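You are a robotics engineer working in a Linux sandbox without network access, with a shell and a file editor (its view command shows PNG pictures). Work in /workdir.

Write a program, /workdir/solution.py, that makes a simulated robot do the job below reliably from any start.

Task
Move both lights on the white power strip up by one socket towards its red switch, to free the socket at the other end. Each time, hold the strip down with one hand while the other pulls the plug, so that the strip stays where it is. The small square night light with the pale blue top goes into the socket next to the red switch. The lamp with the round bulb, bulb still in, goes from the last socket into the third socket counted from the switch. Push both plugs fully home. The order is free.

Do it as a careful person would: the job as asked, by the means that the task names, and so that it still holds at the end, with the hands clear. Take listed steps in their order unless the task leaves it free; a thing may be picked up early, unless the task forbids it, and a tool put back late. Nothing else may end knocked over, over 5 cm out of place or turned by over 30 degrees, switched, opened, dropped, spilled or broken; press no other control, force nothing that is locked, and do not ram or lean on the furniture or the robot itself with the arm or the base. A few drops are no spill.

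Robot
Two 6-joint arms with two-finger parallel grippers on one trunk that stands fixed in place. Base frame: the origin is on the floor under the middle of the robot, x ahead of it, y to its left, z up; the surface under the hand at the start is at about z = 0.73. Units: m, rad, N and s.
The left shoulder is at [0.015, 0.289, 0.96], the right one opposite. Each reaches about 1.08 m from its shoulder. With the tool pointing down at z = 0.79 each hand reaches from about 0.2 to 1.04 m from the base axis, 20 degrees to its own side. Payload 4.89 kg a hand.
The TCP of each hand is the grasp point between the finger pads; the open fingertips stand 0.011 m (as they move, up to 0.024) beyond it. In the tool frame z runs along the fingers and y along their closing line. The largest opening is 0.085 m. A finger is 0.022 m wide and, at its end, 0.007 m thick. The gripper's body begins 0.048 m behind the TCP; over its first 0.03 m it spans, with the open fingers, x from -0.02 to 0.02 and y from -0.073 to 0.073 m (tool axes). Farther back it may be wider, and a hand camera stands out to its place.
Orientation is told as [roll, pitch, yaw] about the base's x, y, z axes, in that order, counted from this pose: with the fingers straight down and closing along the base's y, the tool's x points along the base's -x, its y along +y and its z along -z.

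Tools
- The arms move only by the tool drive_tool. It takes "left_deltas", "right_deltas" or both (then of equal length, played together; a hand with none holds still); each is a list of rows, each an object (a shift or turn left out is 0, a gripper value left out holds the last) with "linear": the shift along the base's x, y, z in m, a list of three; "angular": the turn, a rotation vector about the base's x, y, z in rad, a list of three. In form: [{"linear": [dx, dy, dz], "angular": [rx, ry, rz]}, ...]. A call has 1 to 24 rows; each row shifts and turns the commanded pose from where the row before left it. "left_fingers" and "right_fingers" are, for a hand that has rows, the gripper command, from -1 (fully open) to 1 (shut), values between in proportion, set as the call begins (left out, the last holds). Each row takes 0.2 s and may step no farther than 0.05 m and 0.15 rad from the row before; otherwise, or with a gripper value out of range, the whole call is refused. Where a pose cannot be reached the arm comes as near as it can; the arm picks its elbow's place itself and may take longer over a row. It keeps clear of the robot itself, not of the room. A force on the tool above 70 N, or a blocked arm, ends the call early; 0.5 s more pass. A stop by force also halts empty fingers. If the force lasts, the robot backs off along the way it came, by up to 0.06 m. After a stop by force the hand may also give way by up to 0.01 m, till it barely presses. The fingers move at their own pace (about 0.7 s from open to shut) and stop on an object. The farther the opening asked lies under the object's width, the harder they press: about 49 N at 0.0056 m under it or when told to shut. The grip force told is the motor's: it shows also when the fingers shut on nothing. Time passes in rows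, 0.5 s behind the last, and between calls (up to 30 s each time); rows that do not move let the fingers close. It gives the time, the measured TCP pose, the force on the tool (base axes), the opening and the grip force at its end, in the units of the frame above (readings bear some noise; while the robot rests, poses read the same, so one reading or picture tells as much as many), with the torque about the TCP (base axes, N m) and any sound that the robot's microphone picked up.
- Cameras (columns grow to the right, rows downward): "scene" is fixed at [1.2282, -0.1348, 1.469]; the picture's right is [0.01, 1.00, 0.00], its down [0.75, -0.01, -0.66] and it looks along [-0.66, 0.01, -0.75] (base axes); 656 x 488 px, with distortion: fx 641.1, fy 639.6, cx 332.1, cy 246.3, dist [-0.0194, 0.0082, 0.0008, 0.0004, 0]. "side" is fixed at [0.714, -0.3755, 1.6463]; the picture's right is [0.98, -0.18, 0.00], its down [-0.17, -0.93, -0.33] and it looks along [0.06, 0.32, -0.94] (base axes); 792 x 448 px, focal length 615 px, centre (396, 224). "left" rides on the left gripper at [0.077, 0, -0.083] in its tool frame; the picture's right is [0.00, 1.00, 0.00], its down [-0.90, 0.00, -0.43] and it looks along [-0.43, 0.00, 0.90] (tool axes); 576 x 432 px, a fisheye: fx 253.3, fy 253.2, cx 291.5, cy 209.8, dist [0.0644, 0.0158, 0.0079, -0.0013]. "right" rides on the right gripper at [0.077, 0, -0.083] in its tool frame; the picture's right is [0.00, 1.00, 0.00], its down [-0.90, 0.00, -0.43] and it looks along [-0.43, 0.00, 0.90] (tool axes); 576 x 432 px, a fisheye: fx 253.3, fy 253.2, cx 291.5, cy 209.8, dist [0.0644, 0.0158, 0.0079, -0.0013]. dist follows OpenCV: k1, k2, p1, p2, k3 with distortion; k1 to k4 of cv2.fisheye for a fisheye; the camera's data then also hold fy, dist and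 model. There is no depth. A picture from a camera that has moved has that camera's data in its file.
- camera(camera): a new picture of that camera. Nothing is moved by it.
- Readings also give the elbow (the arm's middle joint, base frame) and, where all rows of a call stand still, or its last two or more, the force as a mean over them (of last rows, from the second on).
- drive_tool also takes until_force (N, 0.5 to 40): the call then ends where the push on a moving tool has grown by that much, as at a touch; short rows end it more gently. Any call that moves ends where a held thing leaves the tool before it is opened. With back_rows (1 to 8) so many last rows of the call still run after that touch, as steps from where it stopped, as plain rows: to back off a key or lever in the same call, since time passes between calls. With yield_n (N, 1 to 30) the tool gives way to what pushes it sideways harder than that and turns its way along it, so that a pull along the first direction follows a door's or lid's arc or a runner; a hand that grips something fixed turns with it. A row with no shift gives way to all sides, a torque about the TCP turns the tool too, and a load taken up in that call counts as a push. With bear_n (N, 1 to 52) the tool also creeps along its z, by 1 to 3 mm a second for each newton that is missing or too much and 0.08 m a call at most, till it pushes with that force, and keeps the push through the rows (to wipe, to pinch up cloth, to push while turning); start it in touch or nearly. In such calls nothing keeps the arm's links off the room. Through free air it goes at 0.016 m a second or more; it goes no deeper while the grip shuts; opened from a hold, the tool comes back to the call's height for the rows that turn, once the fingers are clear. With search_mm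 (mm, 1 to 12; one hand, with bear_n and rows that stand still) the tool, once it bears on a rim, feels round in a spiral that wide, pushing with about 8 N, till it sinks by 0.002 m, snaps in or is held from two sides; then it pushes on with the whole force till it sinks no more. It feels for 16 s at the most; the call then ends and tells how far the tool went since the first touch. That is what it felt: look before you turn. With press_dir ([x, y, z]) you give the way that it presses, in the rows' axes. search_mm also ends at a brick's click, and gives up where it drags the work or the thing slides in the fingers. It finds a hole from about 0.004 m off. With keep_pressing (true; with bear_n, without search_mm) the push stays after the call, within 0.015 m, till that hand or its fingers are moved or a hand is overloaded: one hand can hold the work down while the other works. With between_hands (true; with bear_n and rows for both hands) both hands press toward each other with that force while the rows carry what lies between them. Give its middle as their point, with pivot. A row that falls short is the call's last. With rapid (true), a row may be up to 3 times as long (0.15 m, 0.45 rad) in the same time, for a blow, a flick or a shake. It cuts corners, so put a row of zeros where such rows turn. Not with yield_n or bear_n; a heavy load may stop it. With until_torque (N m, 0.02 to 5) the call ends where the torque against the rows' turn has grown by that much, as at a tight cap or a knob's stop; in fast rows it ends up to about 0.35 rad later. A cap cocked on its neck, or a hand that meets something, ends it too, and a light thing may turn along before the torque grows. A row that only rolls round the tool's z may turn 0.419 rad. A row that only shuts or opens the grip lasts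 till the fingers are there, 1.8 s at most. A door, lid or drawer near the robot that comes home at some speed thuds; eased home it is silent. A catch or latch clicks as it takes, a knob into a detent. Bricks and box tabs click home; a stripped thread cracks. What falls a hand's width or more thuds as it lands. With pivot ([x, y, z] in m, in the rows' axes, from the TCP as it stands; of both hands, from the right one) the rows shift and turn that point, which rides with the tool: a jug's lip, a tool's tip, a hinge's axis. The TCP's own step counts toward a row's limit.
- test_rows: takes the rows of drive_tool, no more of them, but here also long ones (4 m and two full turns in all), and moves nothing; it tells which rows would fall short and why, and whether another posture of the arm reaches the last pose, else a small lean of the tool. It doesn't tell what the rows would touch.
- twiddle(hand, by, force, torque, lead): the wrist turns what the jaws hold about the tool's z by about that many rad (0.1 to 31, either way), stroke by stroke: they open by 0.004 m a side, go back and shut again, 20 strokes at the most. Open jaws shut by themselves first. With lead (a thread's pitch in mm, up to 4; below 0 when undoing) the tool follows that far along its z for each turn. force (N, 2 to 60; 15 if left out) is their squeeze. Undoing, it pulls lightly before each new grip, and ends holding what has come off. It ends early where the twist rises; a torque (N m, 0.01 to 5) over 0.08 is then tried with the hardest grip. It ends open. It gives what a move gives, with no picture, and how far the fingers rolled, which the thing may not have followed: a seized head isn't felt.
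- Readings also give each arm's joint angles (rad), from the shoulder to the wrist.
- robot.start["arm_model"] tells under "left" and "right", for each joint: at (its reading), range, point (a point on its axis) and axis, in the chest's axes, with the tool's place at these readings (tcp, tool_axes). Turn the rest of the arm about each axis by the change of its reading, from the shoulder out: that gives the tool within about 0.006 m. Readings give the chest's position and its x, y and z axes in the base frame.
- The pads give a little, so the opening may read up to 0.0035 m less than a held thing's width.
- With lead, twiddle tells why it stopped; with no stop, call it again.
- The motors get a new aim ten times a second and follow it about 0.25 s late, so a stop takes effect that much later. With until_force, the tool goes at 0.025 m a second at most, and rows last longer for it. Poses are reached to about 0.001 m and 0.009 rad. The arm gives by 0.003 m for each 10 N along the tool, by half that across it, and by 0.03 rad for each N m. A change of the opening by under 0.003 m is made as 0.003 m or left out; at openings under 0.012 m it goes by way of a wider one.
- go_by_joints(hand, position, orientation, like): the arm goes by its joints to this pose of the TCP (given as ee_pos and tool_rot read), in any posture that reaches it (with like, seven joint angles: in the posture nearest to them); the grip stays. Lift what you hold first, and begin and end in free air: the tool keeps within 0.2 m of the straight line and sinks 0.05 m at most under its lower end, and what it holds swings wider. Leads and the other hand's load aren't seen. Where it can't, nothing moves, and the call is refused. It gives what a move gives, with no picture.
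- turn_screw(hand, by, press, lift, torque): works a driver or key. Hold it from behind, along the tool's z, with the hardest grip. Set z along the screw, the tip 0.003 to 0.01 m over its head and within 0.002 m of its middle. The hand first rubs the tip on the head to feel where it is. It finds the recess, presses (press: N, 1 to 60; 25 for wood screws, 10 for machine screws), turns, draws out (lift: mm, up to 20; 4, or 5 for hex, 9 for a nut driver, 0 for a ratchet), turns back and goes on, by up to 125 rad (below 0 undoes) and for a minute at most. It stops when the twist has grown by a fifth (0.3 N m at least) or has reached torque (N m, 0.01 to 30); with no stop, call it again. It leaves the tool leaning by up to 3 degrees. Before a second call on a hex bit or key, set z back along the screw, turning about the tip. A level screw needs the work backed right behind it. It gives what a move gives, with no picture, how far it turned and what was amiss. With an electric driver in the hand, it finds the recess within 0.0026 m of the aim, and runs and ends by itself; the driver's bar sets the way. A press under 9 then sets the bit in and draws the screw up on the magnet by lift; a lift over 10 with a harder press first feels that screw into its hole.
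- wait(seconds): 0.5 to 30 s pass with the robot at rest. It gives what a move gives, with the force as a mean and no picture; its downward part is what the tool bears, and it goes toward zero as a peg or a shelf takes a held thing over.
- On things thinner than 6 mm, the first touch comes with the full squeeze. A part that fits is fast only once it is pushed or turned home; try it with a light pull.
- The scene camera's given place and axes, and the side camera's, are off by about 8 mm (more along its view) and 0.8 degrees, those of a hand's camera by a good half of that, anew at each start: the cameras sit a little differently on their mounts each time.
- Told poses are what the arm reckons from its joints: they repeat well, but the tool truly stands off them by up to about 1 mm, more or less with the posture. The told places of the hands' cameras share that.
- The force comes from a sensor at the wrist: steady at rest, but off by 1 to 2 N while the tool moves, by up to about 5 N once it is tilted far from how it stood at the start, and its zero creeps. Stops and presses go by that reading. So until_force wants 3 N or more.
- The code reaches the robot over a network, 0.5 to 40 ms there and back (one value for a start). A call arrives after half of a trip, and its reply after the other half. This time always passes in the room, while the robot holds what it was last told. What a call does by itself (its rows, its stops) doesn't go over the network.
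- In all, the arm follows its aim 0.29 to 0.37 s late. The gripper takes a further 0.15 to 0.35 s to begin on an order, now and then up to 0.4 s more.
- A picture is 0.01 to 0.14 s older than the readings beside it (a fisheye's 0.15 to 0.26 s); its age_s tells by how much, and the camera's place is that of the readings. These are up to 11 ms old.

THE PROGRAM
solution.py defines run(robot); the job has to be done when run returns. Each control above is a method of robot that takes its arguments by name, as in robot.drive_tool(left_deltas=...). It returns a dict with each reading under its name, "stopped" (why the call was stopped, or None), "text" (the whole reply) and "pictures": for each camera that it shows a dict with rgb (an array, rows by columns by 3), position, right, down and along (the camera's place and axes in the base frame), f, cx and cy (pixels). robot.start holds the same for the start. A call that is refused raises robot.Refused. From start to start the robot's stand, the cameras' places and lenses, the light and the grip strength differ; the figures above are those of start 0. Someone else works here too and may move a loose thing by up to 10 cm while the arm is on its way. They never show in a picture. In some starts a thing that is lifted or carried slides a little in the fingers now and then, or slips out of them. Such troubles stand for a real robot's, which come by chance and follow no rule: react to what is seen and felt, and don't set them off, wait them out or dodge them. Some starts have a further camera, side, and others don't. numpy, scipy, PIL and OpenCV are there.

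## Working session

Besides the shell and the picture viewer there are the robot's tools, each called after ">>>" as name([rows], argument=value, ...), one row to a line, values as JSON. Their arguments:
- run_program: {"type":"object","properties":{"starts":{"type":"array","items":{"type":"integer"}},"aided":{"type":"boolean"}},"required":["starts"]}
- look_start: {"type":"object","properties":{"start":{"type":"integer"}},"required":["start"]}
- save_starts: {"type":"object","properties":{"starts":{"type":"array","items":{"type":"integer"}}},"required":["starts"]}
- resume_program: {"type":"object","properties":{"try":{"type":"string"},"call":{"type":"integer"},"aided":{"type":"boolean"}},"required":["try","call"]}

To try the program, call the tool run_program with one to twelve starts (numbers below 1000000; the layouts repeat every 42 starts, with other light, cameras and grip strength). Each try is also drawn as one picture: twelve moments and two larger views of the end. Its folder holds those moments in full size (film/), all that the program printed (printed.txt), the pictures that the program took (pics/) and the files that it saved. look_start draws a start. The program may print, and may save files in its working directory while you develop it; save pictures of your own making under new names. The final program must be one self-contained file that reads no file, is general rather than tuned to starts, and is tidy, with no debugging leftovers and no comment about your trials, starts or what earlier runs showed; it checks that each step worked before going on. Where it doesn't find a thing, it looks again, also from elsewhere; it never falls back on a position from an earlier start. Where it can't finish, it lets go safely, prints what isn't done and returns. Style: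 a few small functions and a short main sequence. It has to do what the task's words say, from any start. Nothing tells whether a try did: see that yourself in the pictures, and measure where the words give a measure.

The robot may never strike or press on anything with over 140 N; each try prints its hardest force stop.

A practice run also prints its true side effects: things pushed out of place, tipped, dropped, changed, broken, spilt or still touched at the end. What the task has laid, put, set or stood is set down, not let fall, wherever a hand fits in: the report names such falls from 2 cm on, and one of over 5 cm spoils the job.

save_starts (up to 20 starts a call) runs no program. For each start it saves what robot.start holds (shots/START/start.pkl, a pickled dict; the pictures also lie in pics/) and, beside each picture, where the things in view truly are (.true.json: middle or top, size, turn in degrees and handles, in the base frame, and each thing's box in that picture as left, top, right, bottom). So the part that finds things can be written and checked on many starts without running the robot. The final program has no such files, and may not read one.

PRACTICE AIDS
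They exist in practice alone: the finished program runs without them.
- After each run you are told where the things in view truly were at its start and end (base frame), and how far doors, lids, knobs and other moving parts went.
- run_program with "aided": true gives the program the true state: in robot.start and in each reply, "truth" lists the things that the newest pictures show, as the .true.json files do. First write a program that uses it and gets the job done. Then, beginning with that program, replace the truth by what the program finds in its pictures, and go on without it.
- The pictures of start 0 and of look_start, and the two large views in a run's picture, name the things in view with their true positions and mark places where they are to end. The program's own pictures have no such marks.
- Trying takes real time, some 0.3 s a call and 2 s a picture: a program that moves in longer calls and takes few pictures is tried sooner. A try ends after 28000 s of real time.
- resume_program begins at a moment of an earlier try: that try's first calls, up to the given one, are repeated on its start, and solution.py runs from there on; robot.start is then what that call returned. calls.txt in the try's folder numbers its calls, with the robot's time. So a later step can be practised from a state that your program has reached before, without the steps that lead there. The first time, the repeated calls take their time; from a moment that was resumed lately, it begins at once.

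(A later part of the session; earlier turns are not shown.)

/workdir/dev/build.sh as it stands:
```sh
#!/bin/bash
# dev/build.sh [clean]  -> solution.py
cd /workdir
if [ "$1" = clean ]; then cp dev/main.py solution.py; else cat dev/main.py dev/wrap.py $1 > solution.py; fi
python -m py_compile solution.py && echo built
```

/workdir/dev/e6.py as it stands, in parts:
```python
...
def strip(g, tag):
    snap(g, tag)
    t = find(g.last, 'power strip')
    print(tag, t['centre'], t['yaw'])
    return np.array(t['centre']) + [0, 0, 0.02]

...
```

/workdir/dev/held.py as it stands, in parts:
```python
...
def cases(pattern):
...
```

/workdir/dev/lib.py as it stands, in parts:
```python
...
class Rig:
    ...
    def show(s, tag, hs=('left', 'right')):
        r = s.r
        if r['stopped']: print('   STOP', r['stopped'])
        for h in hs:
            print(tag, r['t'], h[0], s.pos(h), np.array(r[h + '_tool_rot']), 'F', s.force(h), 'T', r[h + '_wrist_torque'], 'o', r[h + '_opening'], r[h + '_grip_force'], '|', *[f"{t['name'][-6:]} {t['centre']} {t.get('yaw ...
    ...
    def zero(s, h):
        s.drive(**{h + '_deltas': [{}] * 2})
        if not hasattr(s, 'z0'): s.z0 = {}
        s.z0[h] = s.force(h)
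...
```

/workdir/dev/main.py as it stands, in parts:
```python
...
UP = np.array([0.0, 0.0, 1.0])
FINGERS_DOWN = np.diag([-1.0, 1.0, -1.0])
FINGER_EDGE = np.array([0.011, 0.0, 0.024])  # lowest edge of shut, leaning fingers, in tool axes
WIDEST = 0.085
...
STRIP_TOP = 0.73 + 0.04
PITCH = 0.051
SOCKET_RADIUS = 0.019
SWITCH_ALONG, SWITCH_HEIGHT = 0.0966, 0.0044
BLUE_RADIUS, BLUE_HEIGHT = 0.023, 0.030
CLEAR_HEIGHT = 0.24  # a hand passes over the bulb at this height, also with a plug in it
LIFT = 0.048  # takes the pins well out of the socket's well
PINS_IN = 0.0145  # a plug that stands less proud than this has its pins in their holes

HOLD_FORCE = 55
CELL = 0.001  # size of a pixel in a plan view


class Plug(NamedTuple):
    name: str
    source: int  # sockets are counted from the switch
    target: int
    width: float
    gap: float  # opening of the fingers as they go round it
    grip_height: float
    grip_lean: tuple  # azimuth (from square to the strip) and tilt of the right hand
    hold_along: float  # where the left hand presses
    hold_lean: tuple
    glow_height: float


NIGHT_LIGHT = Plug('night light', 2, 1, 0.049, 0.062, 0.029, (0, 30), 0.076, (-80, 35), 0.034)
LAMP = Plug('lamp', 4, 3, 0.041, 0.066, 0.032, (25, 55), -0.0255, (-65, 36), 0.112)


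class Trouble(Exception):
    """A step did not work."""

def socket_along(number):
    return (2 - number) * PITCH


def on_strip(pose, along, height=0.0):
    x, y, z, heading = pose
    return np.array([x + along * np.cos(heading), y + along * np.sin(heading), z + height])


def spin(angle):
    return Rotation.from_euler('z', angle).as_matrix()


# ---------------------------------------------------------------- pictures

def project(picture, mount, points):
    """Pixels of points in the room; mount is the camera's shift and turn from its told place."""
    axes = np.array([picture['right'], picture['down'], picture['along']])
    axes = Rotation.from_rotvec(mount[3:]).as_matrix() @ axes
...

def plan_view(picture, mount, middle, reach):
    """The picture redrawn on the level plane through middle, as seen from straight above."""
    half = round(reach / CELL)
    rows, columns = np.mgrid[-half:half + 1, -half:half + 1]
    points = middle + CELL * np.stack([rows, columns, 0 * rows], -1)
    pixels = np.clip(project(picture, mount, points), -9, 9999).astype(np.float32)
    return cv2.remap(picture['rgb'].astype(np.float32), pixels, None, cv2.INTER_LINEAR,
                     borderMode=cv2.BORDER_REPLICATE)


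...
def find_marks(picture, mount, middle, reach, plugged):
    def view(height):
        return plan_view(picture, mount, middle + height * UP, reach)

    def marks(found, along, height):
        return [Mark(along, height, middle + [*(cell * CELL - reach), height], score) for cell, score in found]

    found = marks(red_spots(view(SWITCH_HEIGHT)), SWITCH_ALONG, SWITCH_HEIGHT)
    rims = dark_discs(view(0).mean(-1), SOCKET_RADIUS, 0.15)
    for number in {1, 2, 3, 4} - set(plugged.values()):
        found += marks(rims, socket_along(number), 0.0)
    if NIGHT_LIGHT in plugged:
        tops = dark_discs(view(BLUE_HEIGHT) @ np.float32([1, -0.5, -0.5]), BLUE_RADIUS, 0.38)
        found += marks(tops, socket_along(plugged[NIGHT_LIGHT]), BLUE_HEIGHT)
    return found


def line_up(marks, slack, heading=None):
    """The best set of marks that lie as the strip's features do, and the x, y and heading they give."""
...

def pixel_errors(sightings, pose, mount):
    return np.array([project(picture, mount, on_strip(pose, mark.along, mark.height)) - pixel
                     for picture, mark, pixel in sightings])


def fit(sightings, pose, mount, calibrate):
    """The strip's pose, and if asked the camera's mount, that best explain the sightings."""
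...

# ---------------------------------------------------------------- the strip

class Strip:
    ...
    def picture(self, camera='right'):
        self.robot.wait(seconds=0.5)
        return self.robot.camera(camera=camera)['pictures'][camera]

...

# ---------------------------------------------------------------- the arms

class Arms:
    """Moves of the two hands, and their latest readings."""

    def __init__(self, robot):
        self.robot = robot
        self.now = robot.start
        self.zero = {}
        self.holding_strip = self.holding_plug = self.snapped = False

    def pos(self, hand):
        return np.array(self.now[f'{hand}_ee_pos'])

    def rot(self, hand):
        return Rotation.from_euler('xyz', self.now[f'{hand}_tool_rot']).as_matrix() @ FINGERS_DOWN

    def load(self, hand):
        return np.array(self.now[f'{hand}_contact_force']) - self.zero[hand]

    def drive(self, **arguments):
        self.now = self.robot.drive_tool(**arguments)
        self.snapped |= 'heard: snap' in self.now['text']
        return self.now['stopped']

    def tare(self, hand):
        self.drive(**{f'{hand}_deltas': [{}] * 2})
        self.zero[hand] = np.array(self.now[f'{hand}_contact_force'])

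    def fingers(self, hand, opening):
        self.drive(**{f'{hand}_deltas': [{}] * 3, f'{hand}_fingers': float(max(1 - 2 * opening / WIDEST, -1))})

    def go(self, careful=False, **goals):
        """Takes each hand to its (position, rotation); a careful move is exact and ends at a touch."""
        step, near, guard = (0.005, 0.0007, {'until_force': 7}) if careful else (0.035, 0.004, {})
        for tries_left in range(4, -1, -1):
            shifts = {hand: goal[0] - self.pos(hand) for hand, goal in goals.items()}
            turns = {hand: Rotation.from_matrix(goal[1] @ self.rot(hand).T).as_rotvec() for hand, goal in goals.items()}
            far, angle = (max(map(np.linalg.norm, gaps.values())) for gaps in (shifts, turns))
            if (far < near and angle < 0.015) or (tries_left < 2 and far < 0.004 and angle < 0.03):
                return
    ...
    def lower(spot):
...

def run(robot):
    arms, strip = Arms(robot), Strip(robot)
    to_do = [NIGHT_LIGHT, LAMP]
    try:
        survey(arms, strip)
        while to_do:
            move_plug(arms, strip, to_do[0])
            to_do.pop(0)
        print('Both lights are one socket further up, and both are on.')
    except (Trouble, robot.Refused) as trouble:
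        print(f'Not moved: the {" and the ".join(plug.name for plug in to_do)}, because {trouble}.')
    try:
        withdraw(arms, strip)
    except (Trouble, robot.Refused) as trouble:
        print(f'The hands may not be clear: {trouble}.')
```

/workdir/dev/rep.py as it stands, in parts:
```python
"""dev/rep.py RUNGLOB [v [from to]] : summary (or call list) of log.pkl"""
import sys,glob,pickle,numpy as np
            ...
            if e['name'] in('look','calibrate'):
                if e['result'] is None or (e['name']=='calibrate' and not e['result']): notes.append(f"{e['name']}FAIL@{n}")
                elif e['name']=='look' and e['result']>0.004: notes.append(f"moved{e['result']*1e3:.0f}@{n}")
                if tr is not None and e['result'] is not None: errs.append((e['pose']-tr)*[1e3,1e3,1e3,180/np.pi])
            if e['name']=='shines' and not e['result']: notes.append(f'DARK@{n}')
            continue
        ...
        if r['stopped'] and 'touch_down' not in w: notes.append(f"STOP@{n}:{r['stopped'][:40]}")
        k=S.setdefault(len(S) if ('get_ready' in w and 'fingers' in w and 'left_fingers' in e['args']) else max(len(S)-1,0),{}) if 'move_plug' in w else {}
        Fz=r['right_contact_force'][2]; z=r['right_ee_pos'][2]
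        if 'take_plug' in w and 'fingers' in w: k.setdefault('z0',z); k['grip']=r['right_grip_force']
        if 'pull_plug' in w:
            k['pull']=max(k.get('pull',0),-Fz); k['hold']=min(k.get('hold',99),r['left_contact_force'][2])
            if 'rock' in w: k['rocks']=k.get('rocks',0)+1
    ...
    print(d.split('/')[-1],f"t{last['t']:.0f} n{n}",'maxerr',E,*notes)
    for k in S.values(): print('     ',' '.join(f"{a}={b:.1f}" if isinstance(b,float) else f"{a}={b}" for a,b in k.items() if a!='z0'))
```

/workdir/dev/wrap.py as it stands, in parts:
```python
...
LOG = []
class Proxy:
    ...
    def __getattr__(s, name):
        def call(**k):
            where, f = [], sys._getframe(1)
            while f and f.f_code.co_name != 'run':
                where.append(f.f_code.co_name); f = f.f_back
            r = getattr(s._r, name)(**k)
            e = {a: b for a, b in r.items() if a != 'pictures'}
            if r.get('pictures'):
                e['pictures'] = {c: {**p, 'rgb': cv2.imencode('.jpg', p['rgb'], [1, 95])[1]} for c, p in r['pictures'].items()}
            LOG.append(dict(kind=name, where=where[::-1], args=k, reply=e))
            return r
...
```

View /workdir/pics/a.jpg

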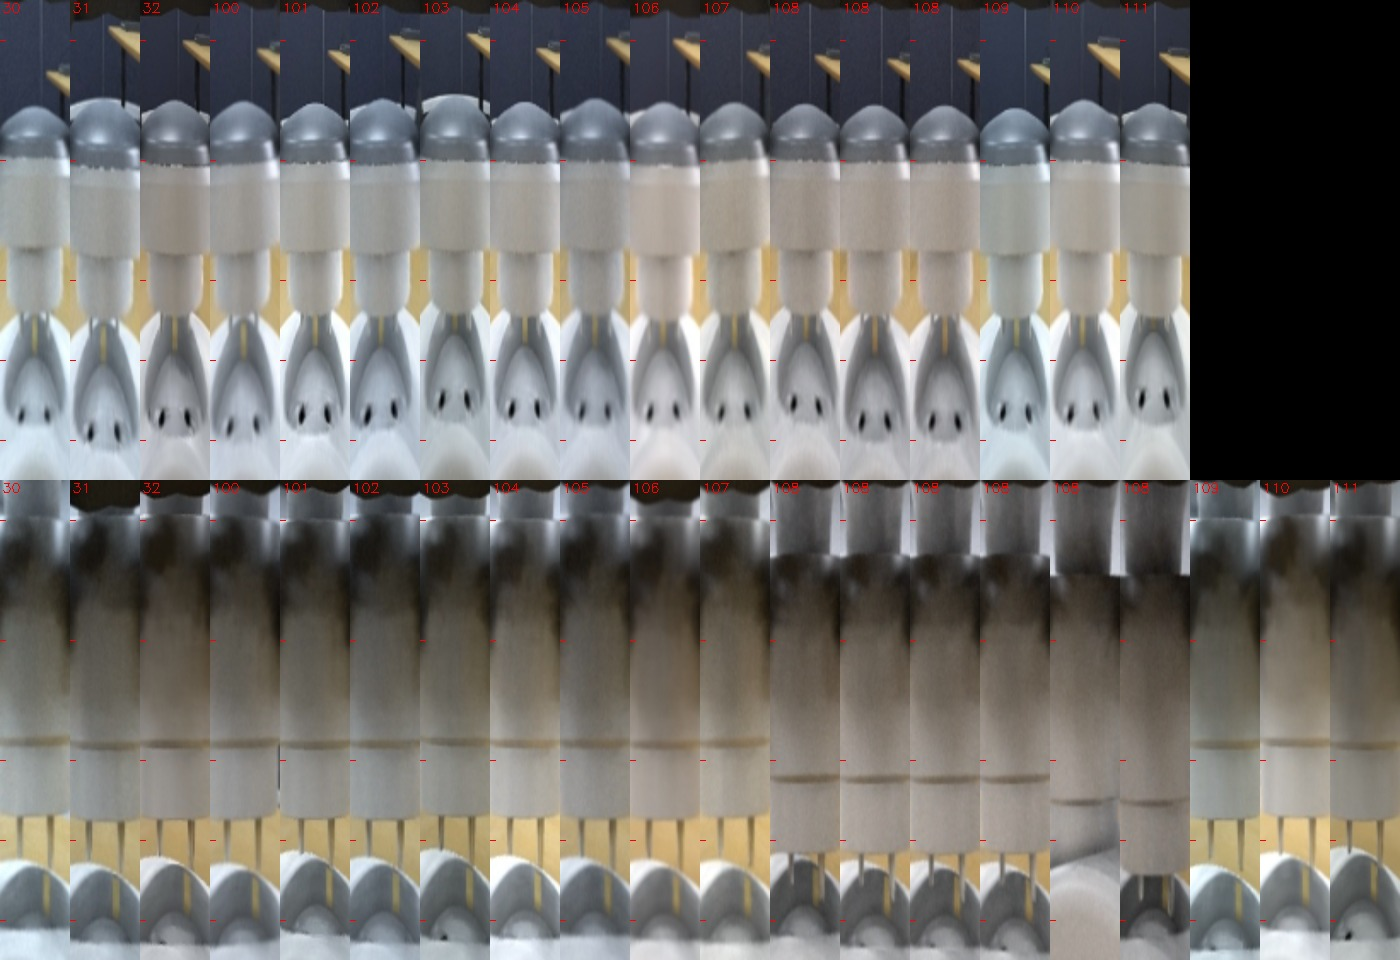

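```bash
cd /workdir; cat > dev/t8.py <<'EOF'
import sys; sys.path.insert(0,'/workdir/dev')
from held import *
EDGES={NIGHT_LIGHT:((0.029,-1),),LAMP:((0.0605,0),(0.0052,1),(0.0028,-1))}
def plug_slide(picture,mount,plug,foot):
    heights=np.arange(-0.03,0.072,0.0005)
    towards=picture['position']-foot
    angles=np.arctan2(towards[1],towards[0])+np.linspace(-0.7,0.7,29)
    ring=plug.width/2*np.stack([np.cos(angles),np.sin(angles),0*angles],-1)
    pixels=project(picture,mount,foot+ring+heights[:,None,None]*UP).astype(np.float32)
    skin=np.log(cv2.remap(picture['rgb'].astype(np.float32),pixels,None,cv2.INTER_LINEAR).mean(-1)+30)
    slope=np.gradient(cv2.GaussianBlur(skin,(0,0),1.2),axis=0)
    slides=np.arange(-0.009,0.028,0.0005)
    score=0
    for h,sign in EDGES[plug]:
        e=np.median(slope,1)*sign if sign else np.median(np.abs(slope),1)
        score=score+np.interp(h-slides,heights,e)
    k=np.argmax(score)
    return slides[k],score[k],score[np.abs(slides-slides[k])>0.004].max()
res={}
for s,n,plug,p,m,o in cases('/workdir/runs/01[12]_*'):
    a,b,c=plug_slide(p,m,plug,o); res.setdefault((plug.name,s),[]).append(f"{a*1e3:.1f}({b*100:.0f}/{c*100:.0f})")
for k in sorted(res): print(*k,*res[k])
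import re,collections
c=collections.Counter()
for d in glob.glob('/workdir/runs/01[12]_*'):
    for e in pickle.load(open(d+'/log.pkl','rb')):
        if e['kind']!='spy':
            for l in e['reply'].get('text','').split('\n'):
                if 'heard' in l: c[(l.strip(),e['where'][1])]+=1; keys=[k for k in e['reply'] if 'hear' in k or 'sound' in k]; val=[e['reply'][k] for k in keys]
print(c,keys,val)
EOF
python dev/t8.py
```

```text
lamp 100 -7.5(17/14) -8.0(16/12) -8.0(16/12)
lamp 101 -7.5(19/14) -7.5(19/11) -7.5(19/11)
lamp 102 -5.5(17/12) -5.0(18/12) -5.0(17/12)
lamp 103 -5.5(20/11) -5.5(20/10) -5.5(20/10)
lamp 104 -7.0(23/11) -7.0(20/9) -7.0(20/9)
lamp 105 -7.5(18/10) -7.5(17/9) -7.5(17/9)
lamp 106 -4.0(17/9) -4.0(16/9) -4.0(16/9)
lamp 107 -6.5(17/11) -6.5(16/11) -7.0(16/10)
lamp 108 -8.0(22/19) -8.0(22/18) -8.0(22/17) -8.0(21/17) -8.5(18/13) -8.5(18/12)
lamp 109 -9.0(17/13) -9.0(16/11) -9.0(17/11)
lamp 110 -7.5(16/13) -7.0(13/11) -7.5(14/11)
lamp 111 -8.5(16/11) -9.0(14/10) -9.0(14/10)
lamp 30 -0.5(11/4) -0.5(11/3) -1.0(11/3)
lamp 31 0.5(12/9) -2.5(11/8) -2.0(11/4)
lamp 32 -5.5(20/14) -6.0(18/10) -6.0(18/10)
night light 100 0.0(8/2) 0.0(8/1) 0.0(8/1)
night light 101 -0.5(10/1) 0.0(10/2) 0.0(10/2)
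night light 102 0.0(9/2) 0.0(9/2) 0.0(9/2)
night light 103 -1.0(9/2) -0.5(9/1) -0.5(9/1)
night light 104 -0.5(10/2) -0.5(9/1) -0.5(10/1)
night light 105 -1.0(9/1) 0.0(9/1) 0.0(9/2)
night light 106 0.0(9/1) 0.5(8/1) 0.5(8/1)
night light 107 -1.0(8/1) -0.5(8/1) -1.0(8/1)
night light 108 -1.0(9/1) -0.5(9/1) -0.5(10/1)
night light 109 0.0(9/2) 0.5(9/1) 0.5(9/1)
night light 110 -1.0(9/1) -0.5(9/1) -0.5(8/1)
night light 111 0.0(9/1) 0.5(9/1) 0.5(10/1)
night light 30 -2.0(9/2) -1.0(8/1) -1.0(9/1)
night light 31 1.0(8/2) 1.0(8/2) 1.5(8/2)
night light 32 0.5(9/2) 0.5(10/2) 0.5(10/2)
Counter({('heard: pop', 'pull_plug'): 30, ('heard: snap', 'push_home'): 30}) ['heard'] ['snap']
```

```bash
cd /workdir; sed -i 's/LAMP:((0.0605,0),(0.0052,1),(0.0028,-1))/LAMP:((0.0052,1),(0.0028,-1))/' dev/t8.py; python dev/t8.py | grep lamp
```

```text
lamp 100 0.0(9/1) 0.0(8/1) 0.0(8/1)
lamp 101 0.0(9/4) 0.0(7/3) 0.0(7/2)
lamp 102 0.0(8/4) 0.0(8/1) 0.0(8/1)
lamp 103 -0.5(7/4) -1.0(7/3) -1.0(7/3)
lamp 104 -0.5(7/4) 0.5(6/1) 0.5(6/1)
lamp 105 -0.5(7/3) 0.0(6/1) 0.0(6/1)
lamp 106 0.0(7/3) 0.0(7/1) 0.0(7/1)
lamp 107 -0.5(7/1) -0.5(6/1) -0.5(6/1)
lamp 108 8.5(12/1) 8.5(11/4) 8.5(11/4) 8.5(11/3) 14.5(10/6) 14.5(8/0)
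lamp 109 0.0(8/2) 0.5(7/1) 0.5(7/1)
lamp 110 -0.5(9/2) 0.0(7/1) 0.0(7/1)
lamp 111 0.5(7/4) 0.5(6/3) 0.5(6/3)
lamp 30 -0.5(8/3) -0.5(8/2) -1.0(8/2)
lamp 31 0.5(8/2) 0.5(7/2) 0.5(7/2)
lamp 32 0.0(10/5) 0.0(7/2) 0.0(7/2)
```

```bash
cd /workdir; python - <<'EOF'
s=open('dev/main.py').read()
head=s[:s.index('# ---------------------------------------------------------------- the strip')]
head=head.replace('''LIFT = 0.048  # takes the pins well out of the socket's well
PINS_IN = 0.0145  # a plug that stands less proud than this has its pins in their holes
''','''LIFT = 0.048  # takes a plug's pins well clear of the strip's top
PINS_IN = 0.014  # a plug that stands less proud than this has its pins in their holes
LOOSE = 0.01  # about how proud a plug stands that is in a socket but not home
''')
head=head.replace('''    glow_height: float


NIGHT_LIGHT = Plug('night light', 2, 1, 0.049, 0.062, 0.029, (0, 30), 0.076, (-80, 35), 0.034)
LAMP = Plug('lamp', 4, 3, 0.041, 0.066, 0.032, (25, 55), -0.0255, (-65, 36), 0.112)
''','''    glow_height: float
    edges: tuple  # heights of level edges on its side; 1 if it is lighter above the edge, else -1


NIGHT_LIGHT = Plug('night light', source=2, target=1, width=0.049, gap=0.062, grip_height=0.029, grip_lean=(0, 30),
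                   hold_along=0.076, hold_lean=(-80, 35), glow_height=0.034, edges=((0.029, -1),))
LAMP = Plug('lamp', source=4, target=3, width=0.041, gap=0.066, grip_height=0.032, grip_lean=(25, 55),
            hold_along=-0.0255, hold_lean=(-65, 36), glow_height=0.112, edges=((0.0028, -1), (0.0052, 1)))
''')
head=head.replace('''def pixel_errors(''','''def plug_sag(picture, mount, plug, foot):
    """How much lower a held plug hangs than with its foot there; None if its edges don't show."""
    heights, sags = np.arange(-0.03, 0.045, 0.0005), np.arange(-0.009, 0.028, 0.0005)
    towards = picture['position'] - foot
    angles = np.arctan2(towards[1], towards[0]) + np.linspace(-0.7, 0.7, 29)
    arc = plug.width / 2 * np.stack([np.cos(angles), np.sin(angles), 0 * angles], -1)
    side = np.log(sample(picture, mount, foot + arc + heights[:, None, None] * UP).mean(-1) + 30)
    slope = np.median(np.gradient(cv2.GaussianBlur(side, (0, 0), 1.2), axis=0), axis=1)
    score = np.min([sign * np.interp(height - sags, heights, slope) for height, sign in plug.edges], axis=0)
    return sags[np.argmax(score)] if score.max() > 0.012 else None


def pixel_errors(''')
head=head.replace('''def plan_view(picture, mount, middle, reach):''','''def sample(picture, mount, points):
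    """The picture's colours at a grid of points in the room."""
    pixels = np.clip(project(picture, mount, points), -9, 9999).astype(np.float32)
    return cv2.remap(picture['rgb'].astype(np.float32), pixels, None, cv2.INTER_LINEAR,
                     borderMode=cv2.BORDER_REPLICATE)


def plan_view(picture, mount, middle, reach):''')
head=head.replace('''    points = middle + CELL * np.stack([rows, columns, 0 * rows], -1)
    pixels = np.clip(project(picture, mount, points), -9, 9999).astype(np.float32)
    return cv2.remap(picture['rgb'].astype(np.float32), pixels, None, cv2.INTER_LINEAR,
                     borderMode=cv2.BORDER_REPLICATE)
''','''    return sample(picture, mount, middle + CELL * np.stack([rows, columns, 0 * rows], -1))
''')
head=head.replace('''def spin(angle):
    return Rotation.from_euler('z', angle).as_matrix()
''','''def spin(angle):
    return Rotation.from_euler('z', angle).as_matrix()


def raised(pose, height):
    """The hand pose (position, rotation), lifted to that height if it lies lower."""
    position, rotation = pose
    return np.r_[position[:2], max(position[2], height)], rotation
''')
head=head.replace("CLEAR_HEIGHT = 0.24  # a hand passes over the bulb at this height, also with a plug in it","CLEAR_Z = STRIP_TOP + 0.24  # a hand passes over the bulb at this z, also with a plug in it")
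tail='''# ---------------------------------------------------------------- the arms

class Arms:
    """Moves of the two hands, and the latest readings."""

    def __init__(self, robot):
        self.robot = robot
        self.now = robot.start
        self.zero = {}
        self.heard = ''
        self.holding_strip = False
        self.shut_on = None

    def pos(self, hand):
        return np.array(self.now[f'{hand}_ee_pos'])

    def rot(self, hand):
        return Rotation.from_euler('xyz', self.now[f'{hand}_tool_rot']).as_matrix() @ FINGERS_DOWN

    def pose(self, hand):
        return self.pos(hand), self.rot(hand)

    def load(self, hand):
        return np.array(self.now[f'{hand}_contact_force']) - self.zero[hand]

    def has_plug(self):
        return self.shut_on is not None and abs(self.now['right_opening'] - self.shut_on.width) < 0.005

    def check_grip(self):
        if not self.has_plug():
            raise Trouble(f'the {self.shut_on.name} is not in the hand')

    def picture(self, camera='right'):
        self.now = self.robot.wait(seconds=0.5)
        return self.robot.camera(camera=camera)['pictures'][camera]

    def drive(self, **arguments):
        self.now = self.robot.drive_tool(**arguments)
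        self.heard += str(self.now.get('heard', ''))
        return self.now['stopped']

    def tare(self, hand):
        self.drive(**{f'{hand}_deltas': [{}] * 2})
        self.zero[hand] = np.array(self.now[f'{hand}_contact_force'])

    def fingers(self, hand, opening):
        self.drive(**{f'{hand}_deltas': [{}] * 3, f'{hand}_fingers': 1 - 2 * opening / WIDEST})

    def go(self, careful=False, **goals):
        """Takes each hand to its (position, rotation); a careful move is slow, exact and ends at a touch."""
        step, near, guard = (0.005, 0.0009, {'until_force': 7}) if careful else (0.035, 0.004, {})
        for tries_left in (4, 3, 2, 1, 0):
            shifts = {hand: goals[hand][0] - self.pos(hand) for hand in goals}
            turns = {hand: Rotation.from_matrix(goals[hand][1] @ self.rot(hand).T).as_rotvec() for hand in goals}
            far, angle = (max(map(np.linalg.norm, gaps.values())) for gaps in (shifts, turns))
            if (far < near and angle < 0.015) or (tries_left < 2 and far < 0.004 and angle < 0.03):
                return
            count = int(np.ceil(max(far / step, angle / 0.13)))
            rows = {f'{hand}_deltas': [{'linear': (shifts[hand] / count).tolist(),
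                                        'angular': (turns[hand] / count).tolist()}] * min(count, 24) for hand in goals}
            if tries_left and self.drive(**rows, **guard):
                raise Trouble(f'a move was stopped ({self.now["stopped"]})')
        raise Trouble('a hand did not reach its place')

    def shift(self, hand, by):
        self.go(**{hand: (self.pos(hand) + by, self.rot(hand))})

    def rise(self, hands=('left', 'right'), height=CLEAR_Z):
        self.go(**{hand: raised(self.pose(hand), height) for hand in hands})

    def travel(self, height=CLEAR_Z, **goals):
        """Goes up to that height, across, and down."""
        self.rise(goals, height)
        self.go(**{hand: raised(goal, height) for hand, goal in goals.items()})
        self.go(**goals)

    def touch_down(self, hand, most):
        """Sinks until the hand or its load touches something; False if nothing is there."""
        count = min(int(np.ceil(most / 0.0025)), 24)
        return bool(self.drive(**{f'{hand}_deltas': [{'linear': [0, 0, -most / count]}] * count}, until_force=4))

    def nudge(self, hand, up):
        """A short step up or down that gives way to side forces, which would drag the strip."""
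        side = np.clip(self.load(hand)[:2] * {'left': 0.0003, 'right': 0.0002}[hand], -0.003, 0.003)
        self.drive(**{f'{hand}_deltas': [{'linear': [*side.tolist(), float(up)]}]})

    def press(self, hand, force):
        """Brings the hand's downward push to that force; False if it doesn't get there."""
        for _ in range(12):
            load = self.load(hand)
            if abs(load[2] - force) < 2.5 and np.hypot(*load[:2]) < 2.5:
                break
            self.nudge(hand, np.clip((load[2] - force) * 0.00045, -0.007, 0.01))
        return abs(self.load(hand)[2] - force) < 8

    def rock(self, angle):
        """Rocks the held plug from side to side about its pins."""
        axis = np.cross(self.rot('right')[:, 1], UP)
        rows = [{'angular': (turn * angle * axis).tolist()} for turn in (1, 0, -1, -1, 0, 1)]
        self.drive(right_deltas=rows, pivot=[0, 0, -0.05])


# ---------------------------------------------------------------- what is known of strip and plugs

class Strip:
    """The strip's pose (x, y, z of its top's middle, heading to the switch) and what is plugged into it."""

    def __init__(self, arms):
        self.arms = arms
        self.pose = None
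        self.mount = np.zeros(6)
        self.plugged = {plug: plug.source for plug in (NIGHT_LIGHT, LAMP)}
        self.picture = None
        self.seen_empty = set()

    def at(self, along, height=0.0):
        return on_strip(self.pose, along, height)

    def lean(self, azimuth, tilt):
        turn = Rotation.from_euler('yz', [-tilt, azimuth - 90], degrees=True).as_matrix()
        return spin(self.pose[3]) @ turn @ FINGERS_DOWN

    def search(self):
        """Looks for the strip all over the table, with one camera after another."""
        for camera in ('scene', 'side', 'right', 'left'):
            try:
                picture = self.arms.picture(camera)
            except self.arms.robot.Refused:
                continue
            marks = find_marks(picture, np.zeros(6), np.array([0.7, 0.0, STRIP_TOP]), 0.55, self.plugged)
            marks, pose = line_up(marks, 0.007)
            if any(mark.along == SWITCH_ALONG for mark in marks) and sum(mark.score for mark in marks) > 1.35:
                self.pose = np.insert(pose, 2, STRIP_TOP)
                return True
        return False

    def sight(self, picture):
        """The strip's features in a picture of the right hand's camera, and the rough pose they give."""
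        marks = find_marks(picture, self.mount, self.pose[:3], 0.25, self.plugged)
        marks, pose = line_up(marks, 0.005, self.pose[3])
        sightings = [(picture, mark, project(picture, self.mount, mark.place)) for mark in marks]
        return sightings, np.insert(pose, 2, self.pose[2]) if marks else None

    def calibrate(self, pictures):
        """Fits the strip's pose and the camera's mount together; False if the pictures disagree."""
        self.mount = np.zeros(6)
        for _ in range(2):
            views = [view for view in map(self.sight, pictures) if len(view[0]) >= 3]
            if len(views) < len(pictures) - 1:
                return False
            sightings = [sighting for seen, _ in views for sighting in seen]
            self.pose, self.mount = fit(sightings, views[-1][1], self.mount, calibrate=True)
        return np.sqrt(np.mean(pixel_errors(sightings, self.pose, self.mount) ** 2)) < 1.2

    def look(self):
        """Brings the pose up to date. Gives how far the strip has moved, or infinity if it isn't seen."""
        self.picture = self.arms.picture()
        sightings, pose = self.sight(self.picture)
        if not sightings:
            return np.inf
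        pose, _ = fit(sightings, pose, self.mount, calibrate=False)
        moved = max(np.linalg.norm(on_strip(pose, end) - self.at(end)) for end in (-0.1, 0.1))
        if len(sightings) < 3 and moved > STILL:
            return np.inf
        self.pose = pose
        rims = {mark.along for _, mark, _ in sightings if not mark.height}
        self.seen_empty = {number for number in SOCKETS if socket_along(number) in rims}
        return moved

    def shines(self, plug):
        """Whether the last look showed the light on, which it is only with its plug fully home."""
        offsets = np.mgrid[-4:5, -4:5, :1].reshape(3, 9, 9).T * 0.002
        glow = self.at(socket_along(self.plugged[plug]), plug.glow_height)
        r, g, b = np.median(sample(self.picture, self.mount, glow + offsets), (0, 1))
        return b - r > 40 if plug is NIGHT_LIGHT else min(r, g, b) > 225


class Grasp:
    """How a plug sits in the right hand. Its foot is level with the strip's top when it is home."""

    def __init__(self, strip, plug, foot, position, rotation):
        self.strip, self.plug = strip, plug
        self.offset = spin(-strip.pose[3]) @ (position - foot)
        self.rotation = spin(-strip.pose[3]) @ rotation
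        self.sag = 0.0

    def hand_pose(self, spot, height):
        """Puts the foot that high over the new socket, and off its middle by spot (along, across)."""
        turn = spin(self.strip.pose[3])
        socket = self.strip.at(socket_along(self.plug.target), height + self.sag)
        return socket + turn @ (self.offset + [*spot, 0]), turn @ self.rotation

    def see_sag(self, arms):
        """Reads from the last look how far the plug has slid down between the fingers."""
        arms.check_grip()
        foot = arms.pos('right') - arms.rot('right') @ self.rotation.T @ self.offset
        sag = plug_sag(self.strip.picture, self.strip.mount, self.plug, foot)
        self.sag = self.sag if sag is None else sag


def grip_pose(strip, plug, back=0.0, up=0.0):
    rotation = strip.lean(*plug.grip_lean)
    return strip.at(socket_along(strip.plugged[plug]), plug.grip_height + up) - back * rotation[:, 2], rotation


def view_pose(strip, plug):
    return grip_pose(strip, plug, back=0.07, up=0.05)


def hold_pose(strip, plug, aside=0.0, up=0.0):
    rotation = strip.lean(*plug.hold_lean)
    return strip.at(plug.hold_along + aside, up) - rotation @ FINGER_EDGE, rotation


def overview_pose(strip, tilt=15, roll=0, distance=0.21):
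    rotation = strip.lean(10, tilt) @ spin(roll)
    return strip.at(0) - distance * rotation[:, 2], rotation


# ---------------------------------------------------------------- finding things

def find_strip(arms, strip):
    """Finds the strip roughly; if need be the hands move, to clear the view and to look from elsewhere."""
    if strip.search():
        return
    for x, y in ((0.45, 0.35), (0.7, 0.3), (0.7, 0.16)):
        arms.travel(left=(np.array([x, y, CLEAR_Z]), arms.rot('left')),
                    right=(np.array([x, -y, CLEAR_Z]), arms.rot('right')))
        if strip.search():
            return
    raise Trouble('the power strip was not found')


def survey(arms, strip):
    """Looks at the strip from several sides, which also tells how the hand's camera sits."""
    for _ in range(4):
        find_strip(arms, strip)
        arms.rise()
        pictures = []
        for view in ((12, -1.3), (12, 1.3), (5, 0), (30, 0, 0.16)):
            arms.go(right=overview_pose(strip, *view))
            pictures.append(arms.picture())
        if strip.calibrate(pictures):
            return
        arms.rise()
    raise Trouble('the power strip was not seen clearly')


def still_there(arms, strip):
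    """True if a look shows the strip where it was; if not, the hands rise and it is found anew."""
    if strip.look() < STILL:
        return True
    arms.rise()
    if strip.look() == np.inf:
        find_strip(arms, strip)
    return False


def look_from(arms, strip, goals):
    """Takes the hands to goals(), which are told from the strip, and follows the strip if it has moved."""
    for _ in range(5):
        arms.travel(**goals())
        if still_there(arms, strip):
            return
    raise Trouble('the power strip was not seen at rest')


def find_plug(arms, strip, plug):
    """Sees which of its two sockets a plug stands in."""
    strip.plugged.pop(plug, None)
    for tilt in (15, 30):
        look_from(arms, strip, lambda: {'right': overview_pose(strip, tilt)})
        taken = {plug.source, plug.target} - strip.seen_empty
        if len(taken) == 1:
            strip.plugged[plug] = taken.pop()
            return
    raise Trouble(f'the {plug.name} was not found in a socket')


# ---------------------------------------------------------------- handling strip and plugs

def hold_strip(arms, strip, plug):
    """Brings the right hand before the plug and presses the strip down with the left fingertips."""
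    look_from(arms, strip, lambda: {'right': view_pose(strip, plug), 'left': hold_pose(strip, plug, 0.08, 0.13)})
    arms.go(left=hold_pose(strip, plug, 0.02, 0.05))
    arms.go(careful=True, left=hold_pose(strip, plug, up=0.014))
    if not still_there(arms, strip):
        raise Trouble('the power strip was no longer in its place')
    arms.go(careful=True, left=hold_pose(strip, plug, up=0.009))
    arms.tare('left')
    touched = arms.touch_down('left', 0.017)
    if not touched or abs(arms.pos('left')[2] - hold_pose(strip, plug)[0][2]) > 0.005:
        raise Trouble('the left hand did not land on the strip')
    arms.holding_strip = True
    if not arms.press('left', HOLD_FORCE):
        raise Trouble('the strip could not be held down')


def free_strip(arms, strip):
    arms.press('left', 2)
    arms.holding_strip = False
    arms.shift('left', 0.045 * UP)
    arms.shift('left', strip.at(0.1, 0.04) - strip.at(0))


def take_plug(arms, strip, plug):
    """Grips the plug where it stands. Gives how proud of its socket it was taken to be."""
    proud = 0.0 if strip.shines(plug) else LOOSE
    arms.fingers('right', plug.gap)
    arms.go(right=grip_pose(strip, plug, back=0.06, up=proud))
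    arms.go(careful=True, right=grip_pose(strip, plug, up=proud))
    arms.tare('right')
    arms.fingers('right', 0)
    arms.shut_on = plug
    arms.check_grip()
    return proud


def release_plug(arms):
    arms.press('right', 1)
    arms.fingers('right', arms.shut_on.width + 0.01)
    arms.shut_on = None
    arms.shift('right', -0.07 * arms.rot('right')[:, 2])


def work_plug(arms, way, force, most):
    """Pulls (way 1) or pushes (way -1), yielding before each step; what sticks is rocked and tried harder."""
    arms.heard = ''
    rocks = 0
    for _ in range(45):
        arms.check_grip()
        yield
        if arms.holding_strip and arms.load('left')[2] < HOLD_FORCE - 10:
            arms.press('left', HOLD_FORCE)
        spare = min(force + 2 * rocks, most) + way * arms.load('right')[2]
        if spare > 0:
            arms.nudge('right', way * np.clip((spare + 2) * 0.0004, 0.001, 0.0028))
        elif rocks < 10:
            arms.rock(0.04 if rocks < 3 else 0.06)
            rocks += 1
        else:
            break
    raise Trouble(f'the {arms.shut_on.name} is stuck')


def pull_plug(arms, strip, plug):
    """Takes the plug, pulls it out and lifts it."""
    proud = take_plug(arms, strip, plug)
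    seated, rotation = arms.pose('right')
    for _ in work_plug(arms, 1, force=20, most=26):
        rise = arms.pos('right')[2] - seated[2]
        if 'pop' in arms.heard or (rise > 0.024 and arms.load('right')[2] > -4):
            break
        if rise < 0.008:
            seated[:2] = arms.pos('right')[:2]
    del strip.plugged[plug]
    arms.go(right=(seated + (LIFT - proud) * UP, rotation))
    strip.look()
    return Grasp(strip, plug, strip.at(socket_along(plug.source), proud), seated, rotation)


def carry_plug(arms, strip, grasp, spot):
    """Takes the plug over its new socket with the pins clear, till a look shows that all is in place."""
    for _ in range(7):
        there = still_there(arms, strip)
        if there:
            grasp.see_sag(arms)
        position, rotation = grasp.hand_pose(spot, LIFT)
        if there and np.linalg.norm(position - arms.pos('right')) < 0.005:
            return
        arms.travel(max(position[2], arms.pos('right')[2]), right=(position, rotation))
    raise Trouble(f'the {grasp.plug.name} could not be brought over its socket')


def enter_holes(arms, strip, grasp):
    """Lowers the pins into their holes; where they stand on the socket's floor, it tries round about."""
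    spots = [(radius * np.sin(angle), radius * np.cos(angle)) for radius, count in ((0, 1), (0.003, 6), (0.006, 10))
             for angle in np.linspace(0, 2 * np.pi, count, endpoint=False)]
    for spot in spots:
        carry_plug(arms, strip, grasp, spot)
        arms.go(careful=True, right=grasp.hand_pose(spot, LIFT - 0.003))
        arms.tare('right')
        touched = arms.touch_down('right', LIFT)
        arms.check_grip()
        first_touch = arms.pos('right')[2]
        if not touched:
            continue
        arms.press('right', 13)
        if arms.pos('right')[2] > first_touch - 0.004:
            strip.look()
            grasp.see_sag(arms)
        if arms.pos('right')[2] < max(first_touch - 0.004, grasp.hand_pose(spot, PINS_IN)[0][2]):
            strip.plugged[grasp.plug] = grasp.plug.target
            return
    raise Trouble(f'the pins of the {grasp.plug.name} did not find their holes')


def push_home(arms, strip, plug):
    """Pushes until the plug snaps in, lets go of it, and sees whether the light is on."""
    lowest = grip_pose(strip, plug)[0][2] - 0.002
    for _ in work_plug(arms, -1, force=34, most=46):
        snapped = 'snap' in arms.heard
        if snapped or arms.pos('right')[2] < lowest:
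            break
    arms.press('right', 31)
    release_plug(arms)
    arms.go(right=view_pose(strip, plug))
    strip.look()
    if not (snapped or strip.shines(plug)):
        raise Trouble(f'the {plug.name} is not fully home')


def withdraw(arms, strip):
    """Sets down what is held, lets go of everything and lifts both hands clear."""
    if arms.has_plug() and abs(arms.load('right')[2]) < 4:
        any(arms.touch_down('right', 0.06) for _ in range(4))
    if arms.shut_on:
        release_plug(arms)
    if arms.holding_strip:
        free_strip(arms, strip)
    arms.rise()
    if strip.pose is not None:
        arms.go(left=raised((strip.at(0.22), arms.rot('left')), CLEAR_Z))


def move_plug(arms, strip, plug):
    """After a mishap the hands let go, see where the plug stands and go on from there."""
    for tries_left in (3, 2, 1, 0):
        try:
            if strip.plugged[plug] == plug.source:
                hold_strip(arms, strip, plug)
                grasp = pull_plug(arms, strip, plug)
                free_strip(arms, strip)
                enter_holes(arms, strip, grasp)
            else:
                look_from(arms, strip, lambda: {'right': view_pose(strip, plug)})
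                if strip.shines(plug):
                    return
                take_plug(arms, strip, plug)
            return push_home(arms, strip, plug)
        except Trouble as trouble:
            if not tries_left:
                raise
            print(f'Going back to the {plug.name}: {trouble}.')
            withdraw(arms, strip)
            find_plug(arms, strip, plug)


def run(robot):
    arms = Arms(robot)
    strip = Strip(arms)
    to_do = [NIGHT_LIGHT, LAMP]
    try:
        survey(arms, strip)
        arms.fingers('left', 0)
        while to_do:
            move_plug(arms, strip, to_do[0])
            to_do.pop(0)
        withdraw(arms, strip)
        look_from(arms, strip, lambda: {'right': overview_pose(strip)})
        for plug in strip.plugged:
            print(f'The {plug.name} is in socket {plug.target} and is {"on" if strip.shines(plug) else "NOT on"}.')
    except (Trouble, robot.Refused) as trouble:
        left_undone = ' and '.join(f'moving the {plug.name}' for plug in to_do) or 'the last check'
        print(f'Not done: {left_undone}, because {trouble}.')
    try:
        withdraw(arms, strip)
    except (Trouble, robot.Refused) as trouble:
        print(f'The hands may not be clear: {trouble}.')
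'''
head=head.replace("PITCH = 0.051\n","SOCKETS = {1, 2, 3, 4}  # counted from the switch\nPITCH = 0.051\n").replace("for number in {1, 2, 3, 4} - set(plugged.values()):","for number in SOCKETS - set(plugged.values()):").replace("    source: int  # sockets are counted from the switch","    source: int")
head=head.replace("HOLD_FORCE = 55\n","HOLD_FORCE = 55\nSTILL = 0.008  # a strip that seems to have moved less than this is where it was\n")
open('dev/main.py','w').write(head+tail)
w=open('dev/wrap.py').read()
w=w.replace("def run(robot):\n    try:","""_sag = plug_sag
def plug_sag(*a):
    r = _sag(*a); LOG.append(dict(kind='spy', name='sag', result=r, pose=None)); return r
FAULT = None
def run(robot):
    try:""")
w=w.replace("            r = getattr(s._r, name)(**k)\n","            if FAULT: FAULT(s._r, name, where[::-1], k)\n            r = getattr(s._r, name)(**k)\n")
open('dev/wrap.py','w').write(w)
r=open('dev/rep.py').read()
r=r.replace("if e['result'] is None or (","if e['result']==np.inf or (")
r=r.replace("            if e['name']=='shines' and","            if e['name']=='sag' and (e['result'] is None or abs(e['result'])>0.0025): notes.append(f\"sag{e['result'] and round(e['result']*1e3)}@{n}\")\n            if e['name']=='shines' and")
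r=r.replace("""k=S.setdefault(len(S) if ('get_ready' in w and 'fingers' in w and 'left_fingers' in e['args']) else max(len(S)-1,0),{}) if 'move_plug' in w else {}""","""k=S.setdefault(len(S) if ('take_plug' in w and 'tare' in w) else len(S)-1,{}) if ('move_plug' in w and (S or ('take_plug' in w and 'tare' in w))) else {}""")
r=r.replace("if 'take_plug' in w and 'fingers' in w: k.setdefault","if 'take_plug' in w and e['args'].get('right_fingers')==1: k.setdefault")
r=r.replace("if 'pull_plug' in w:\n","if 'pull_plug' in w and 'take_plug' not in w:\n")
r=r.replace("""    for k in S.values(): print('     ',' '.join(f"{a}={b:.1f}" if isinstance(b,float) else f"{a}={b}" for a,b in k.items() if a!='z0'))""","""    print('    ',' | '.join(' '.join(f"{a}={b:.0f}" if isinstance(b,float) else f"{a}={b}" for a,b in k.items() if a not in('z0','snapF','push')) for k in S.values()))""")
open('dev/rep.py','w').write(r)
EOF
dev/build.sh
```

```text
built
```

>>> run_program(starts=[108,112])

```text
start 108: the program ran to its end; ended at 175 s after 160 calls; force stops 0; side effects: none; picture: runs/013_start108/film.png
truly, at the start (base frame, m): power strip middle [0.875, -0.13, 0.75], turned -90.0 degrees; plug-in night light middle [0.875, -0.13, 0.77], turned -90.0 degrees; plug-in lamp holder middle [0.875, -0.232, 0.783], turned -90.0 degrees; steel nail middle [0.458, -0.014, 0.835], turned -97.0 degrees; plastic spoon middle [0.417, 0.204, 0.785], turned -149.0 degrees; steel nail middle [0.453, -0.058, 0.835], turned -97.0 degrees; frosted plastic glass middle [0.598, 0.041, 0.763], turned -70.0 degrees; large plastic mug middle [0.401, 0.21, 0.773], turned 120.0 degrees; steel nail middle [0.435, -0.197, 0.835], turned -97.0 degrees; steel nail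 middle [0.445, -0.103, 0.835], turned -97.0 degrees; measuring tape hook middle [0.611, -0.019, 0.747], slid to -0.0 (shut 0.0, open 0.045); steel nail middle [0.441, -0.15, 0.835], turned -97.0 degrees; yellow tape marker middle [0.66, -0.509, 0.73], turned -128.0 degrees; white tape marker middle [0.635, -0.529, 0.73], turned -152.0 degrees; tape measure middle [0.651, -0.029, 0.747], turned -143.0 degrees; tape lock slider middle [0.619, -0.048, 0.747], slid to 0.0 (shut 0.0, open 0.007)
truly, at the end (base frame, m): power strip middle [0.875, -0.131, 0.75], turned -91.0 degrees; plug-in night light middle [0.876, -0.079, 0.77], turned -91.0 degrees; plug-in lamp holder middle [0.874, -0.181, 0.783], turned -91.0 degrees; led light bulb middle [0.874, -0.18, 0.857], turned -91.0 degrees; power strip switch middle [0.877, -0.034, 0.772], turned to 12.0 degrees (shut -12.0, open 12.0); crumpled tissue middle [0.993, 0.105, 0.747], its own corners [[0.968, 0.05, 0.752], [0.959, 0.044, 0.759], [1.058, 0.075, 0.739], [1.054, 0.074, 0.734]], 28% lying open; plastic bowl middle [0.844, 0.226, 0.761], turned -90.0 degrees; blue tape marker middle [0.808, -0.244, 0.73], turned -134.0 degrees; deep plastic plate middle [1.012, 0.115, 0.746], turned -90.0 degrees; wrist strap middle [0.693, -0.1, 0.736]; yellow tape marker middle [0.947, -0.196, 0.73], turned -114.0 degrees; tape measure middle [0.651, -0.029, 0.747], turned -143.0 degrees; yellow tape marker middle [0.659, -0.223, 0.73], turned -101.0 degrees; white tape marker middle [0.824, -0.325, 0.73], turned -104.0 degrees; white tape marker middle [0.742, -0.309, 0.73], turned -99.0 degrees; tape lock slider middle [0.619, -0.048, 0.747], slid to 0.0 (shut 0.0, open 0.007)
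truly, parts that move: measuring tape hook slides from 0 (shut) to 45 (open) mm: -0 at the start, -0 to -0 on the way, -0 at the end; tape lock slider slides from 0 (shut) to 7 (open) mm: 0 at the start, 0 to 0 on the way, 0 at the end; power strip switch turns from -12 (shut) to 12 (open) degrees: 12 at the start, 12 to 12 on the way, 12 at the end; second strip socket slides from 0 (shut) to 0 (open) mm: 0 at the start, 0 to 0 on the way, 0 at the end; first strip socket slides from 0 (shut) to 0 (open) mm: 0 at the start, 0 to 0 on the way, -0 at the end
The night light is in socket 1 and is on.
The lamp is in socket 3 and is NOT on.

start 112: the program ran to its end; ended at 175 s after 159 calls; force stops 0; side effects: none; picture: runs/013_start112/film.png
truly, at the start (base frame, m): power strip middle [0.825, -0.18, 0.75], turned -90.0 degrees; plug-in night light middle [0.825, -0.18, 0.77], turned -90.0 degrees; plug-in lamp holder middle [0.825, -0.282, 0.783], turned -90.0 degrees; steel nail middle [0.385, -0.247, 0.835], turned -97.0 degrees; steel nail middle [0.408, -0.063, 0.835], turned -97.0 degrees; frosted plastic glass middle [0.548, -0.009, 0.763], turned -70.0 degrees; steel nail middle [0.391, -0.2, 0.835], turned -97.0 degrees; white tape marker middle [0.585, -0.579, 0.73], turned -152.0 degrees; yellow tape marker middle [0.61, -0.559, 0.73], turned -128.0 degrees; steel nail middle [0.403, -0.107, 0.835], turned -97.0 degrees; plastic spoon middle [0.367, 0.154, 0.785], turned -149.0 degrees; measuring tape hook middle [0.561, -0.069, 0.747], slid to -0.0 (shut 0.0, open 0.045); yellow tape marker middle [0.688, -0.385, 0.73], turned -173.0 degrees; yellow tape marker middle [0.609, -0.272, 0.73], turned -101.0 degrees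; tape measure middle [0.601, -0.078, 0.747], turned -143.0 degrees; white tape marker middle [0.692, -0.359, 0.73], turned -99.0 degrees
truly, at the end (base frame, m): power strip middle [0.825, -0.18, 0.75], turned -90.0 degrees; plug-in night light middle [0.825, -0.128, 0.77], turned -90.0 degrees; plug-in lamp holder middle [0.824, -0.231, 0.783], turned -90.0 degrees; led light bulb middle [0.824, -0.231, 0.857], turned -90.0 degrees; power strip switch middle [0.825, -0.083, 0.772], turned to 12.0 degrees (shut -12.0, open 12.0); plastic bowl middle [0.794, 0.176, 0.761], turned -90.0 degrees; crumpled tissue middle [0.943, 0.055, 0.747], its own corners [[0.918, 0.0, 0.752], [0.909, -0.006, 0.759], [1.008, 0.025, 0.739], [1.004, 0.024, 0.734]], 28% lying open; blue tape marker middle [0.758, -0.294, 0.73], turned -134.0 degrees; deep plastic plate middle [0.962, 0.065, 0.746], turned -90.0 degrees; wrist strap middle [0.643, -0.15, 0.736]; yellow tape marker middle [0.897, -0.245, 0.73], turned -114.0 degrees; tape measure middle [0.601, -0.078, 0.747], turned -143.0 degrees; yellow tape marker middle [0.609, -0.272, 0.73], turned -101.0 degrees; white tape marker middle [0.774, -0.375, 0.73], turned -104.0 degrees; white tape marker middle [0.692, -0.359, 0.73], turned -99.0 degrees; tape lock slider middle [0.569, -0.097, 0.747], slid to 0.0 (shut 0.0, open 0.007)
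truly, parts that move: measuring tape hook slides from 0 (shut) to 45 (open) mm: -0 at the start, -0 to -0 on the way, -0 at the end; power strip switch turns from -12 (shut) to 12 (open) degrees: 12 at the start, 12 to 12 on the way, 12 at the end; tape lock slider slides from 0 (shut) to 7 (open) mm: 0 at the start, 0 to 0 on the way, 0 at the end; second strip socket slides from 0 (shut) to 0 (open) mm: 0 at the start, 0 to 0 on the way, 0 at the end; first strip socket slides from 0 (shut) to 0 (open) mm: 0 at the start, 0 to 0 on the way, -0 at the end
The night light is in socket 1 and is on.
The lamp is in socket 3 and is on.
```

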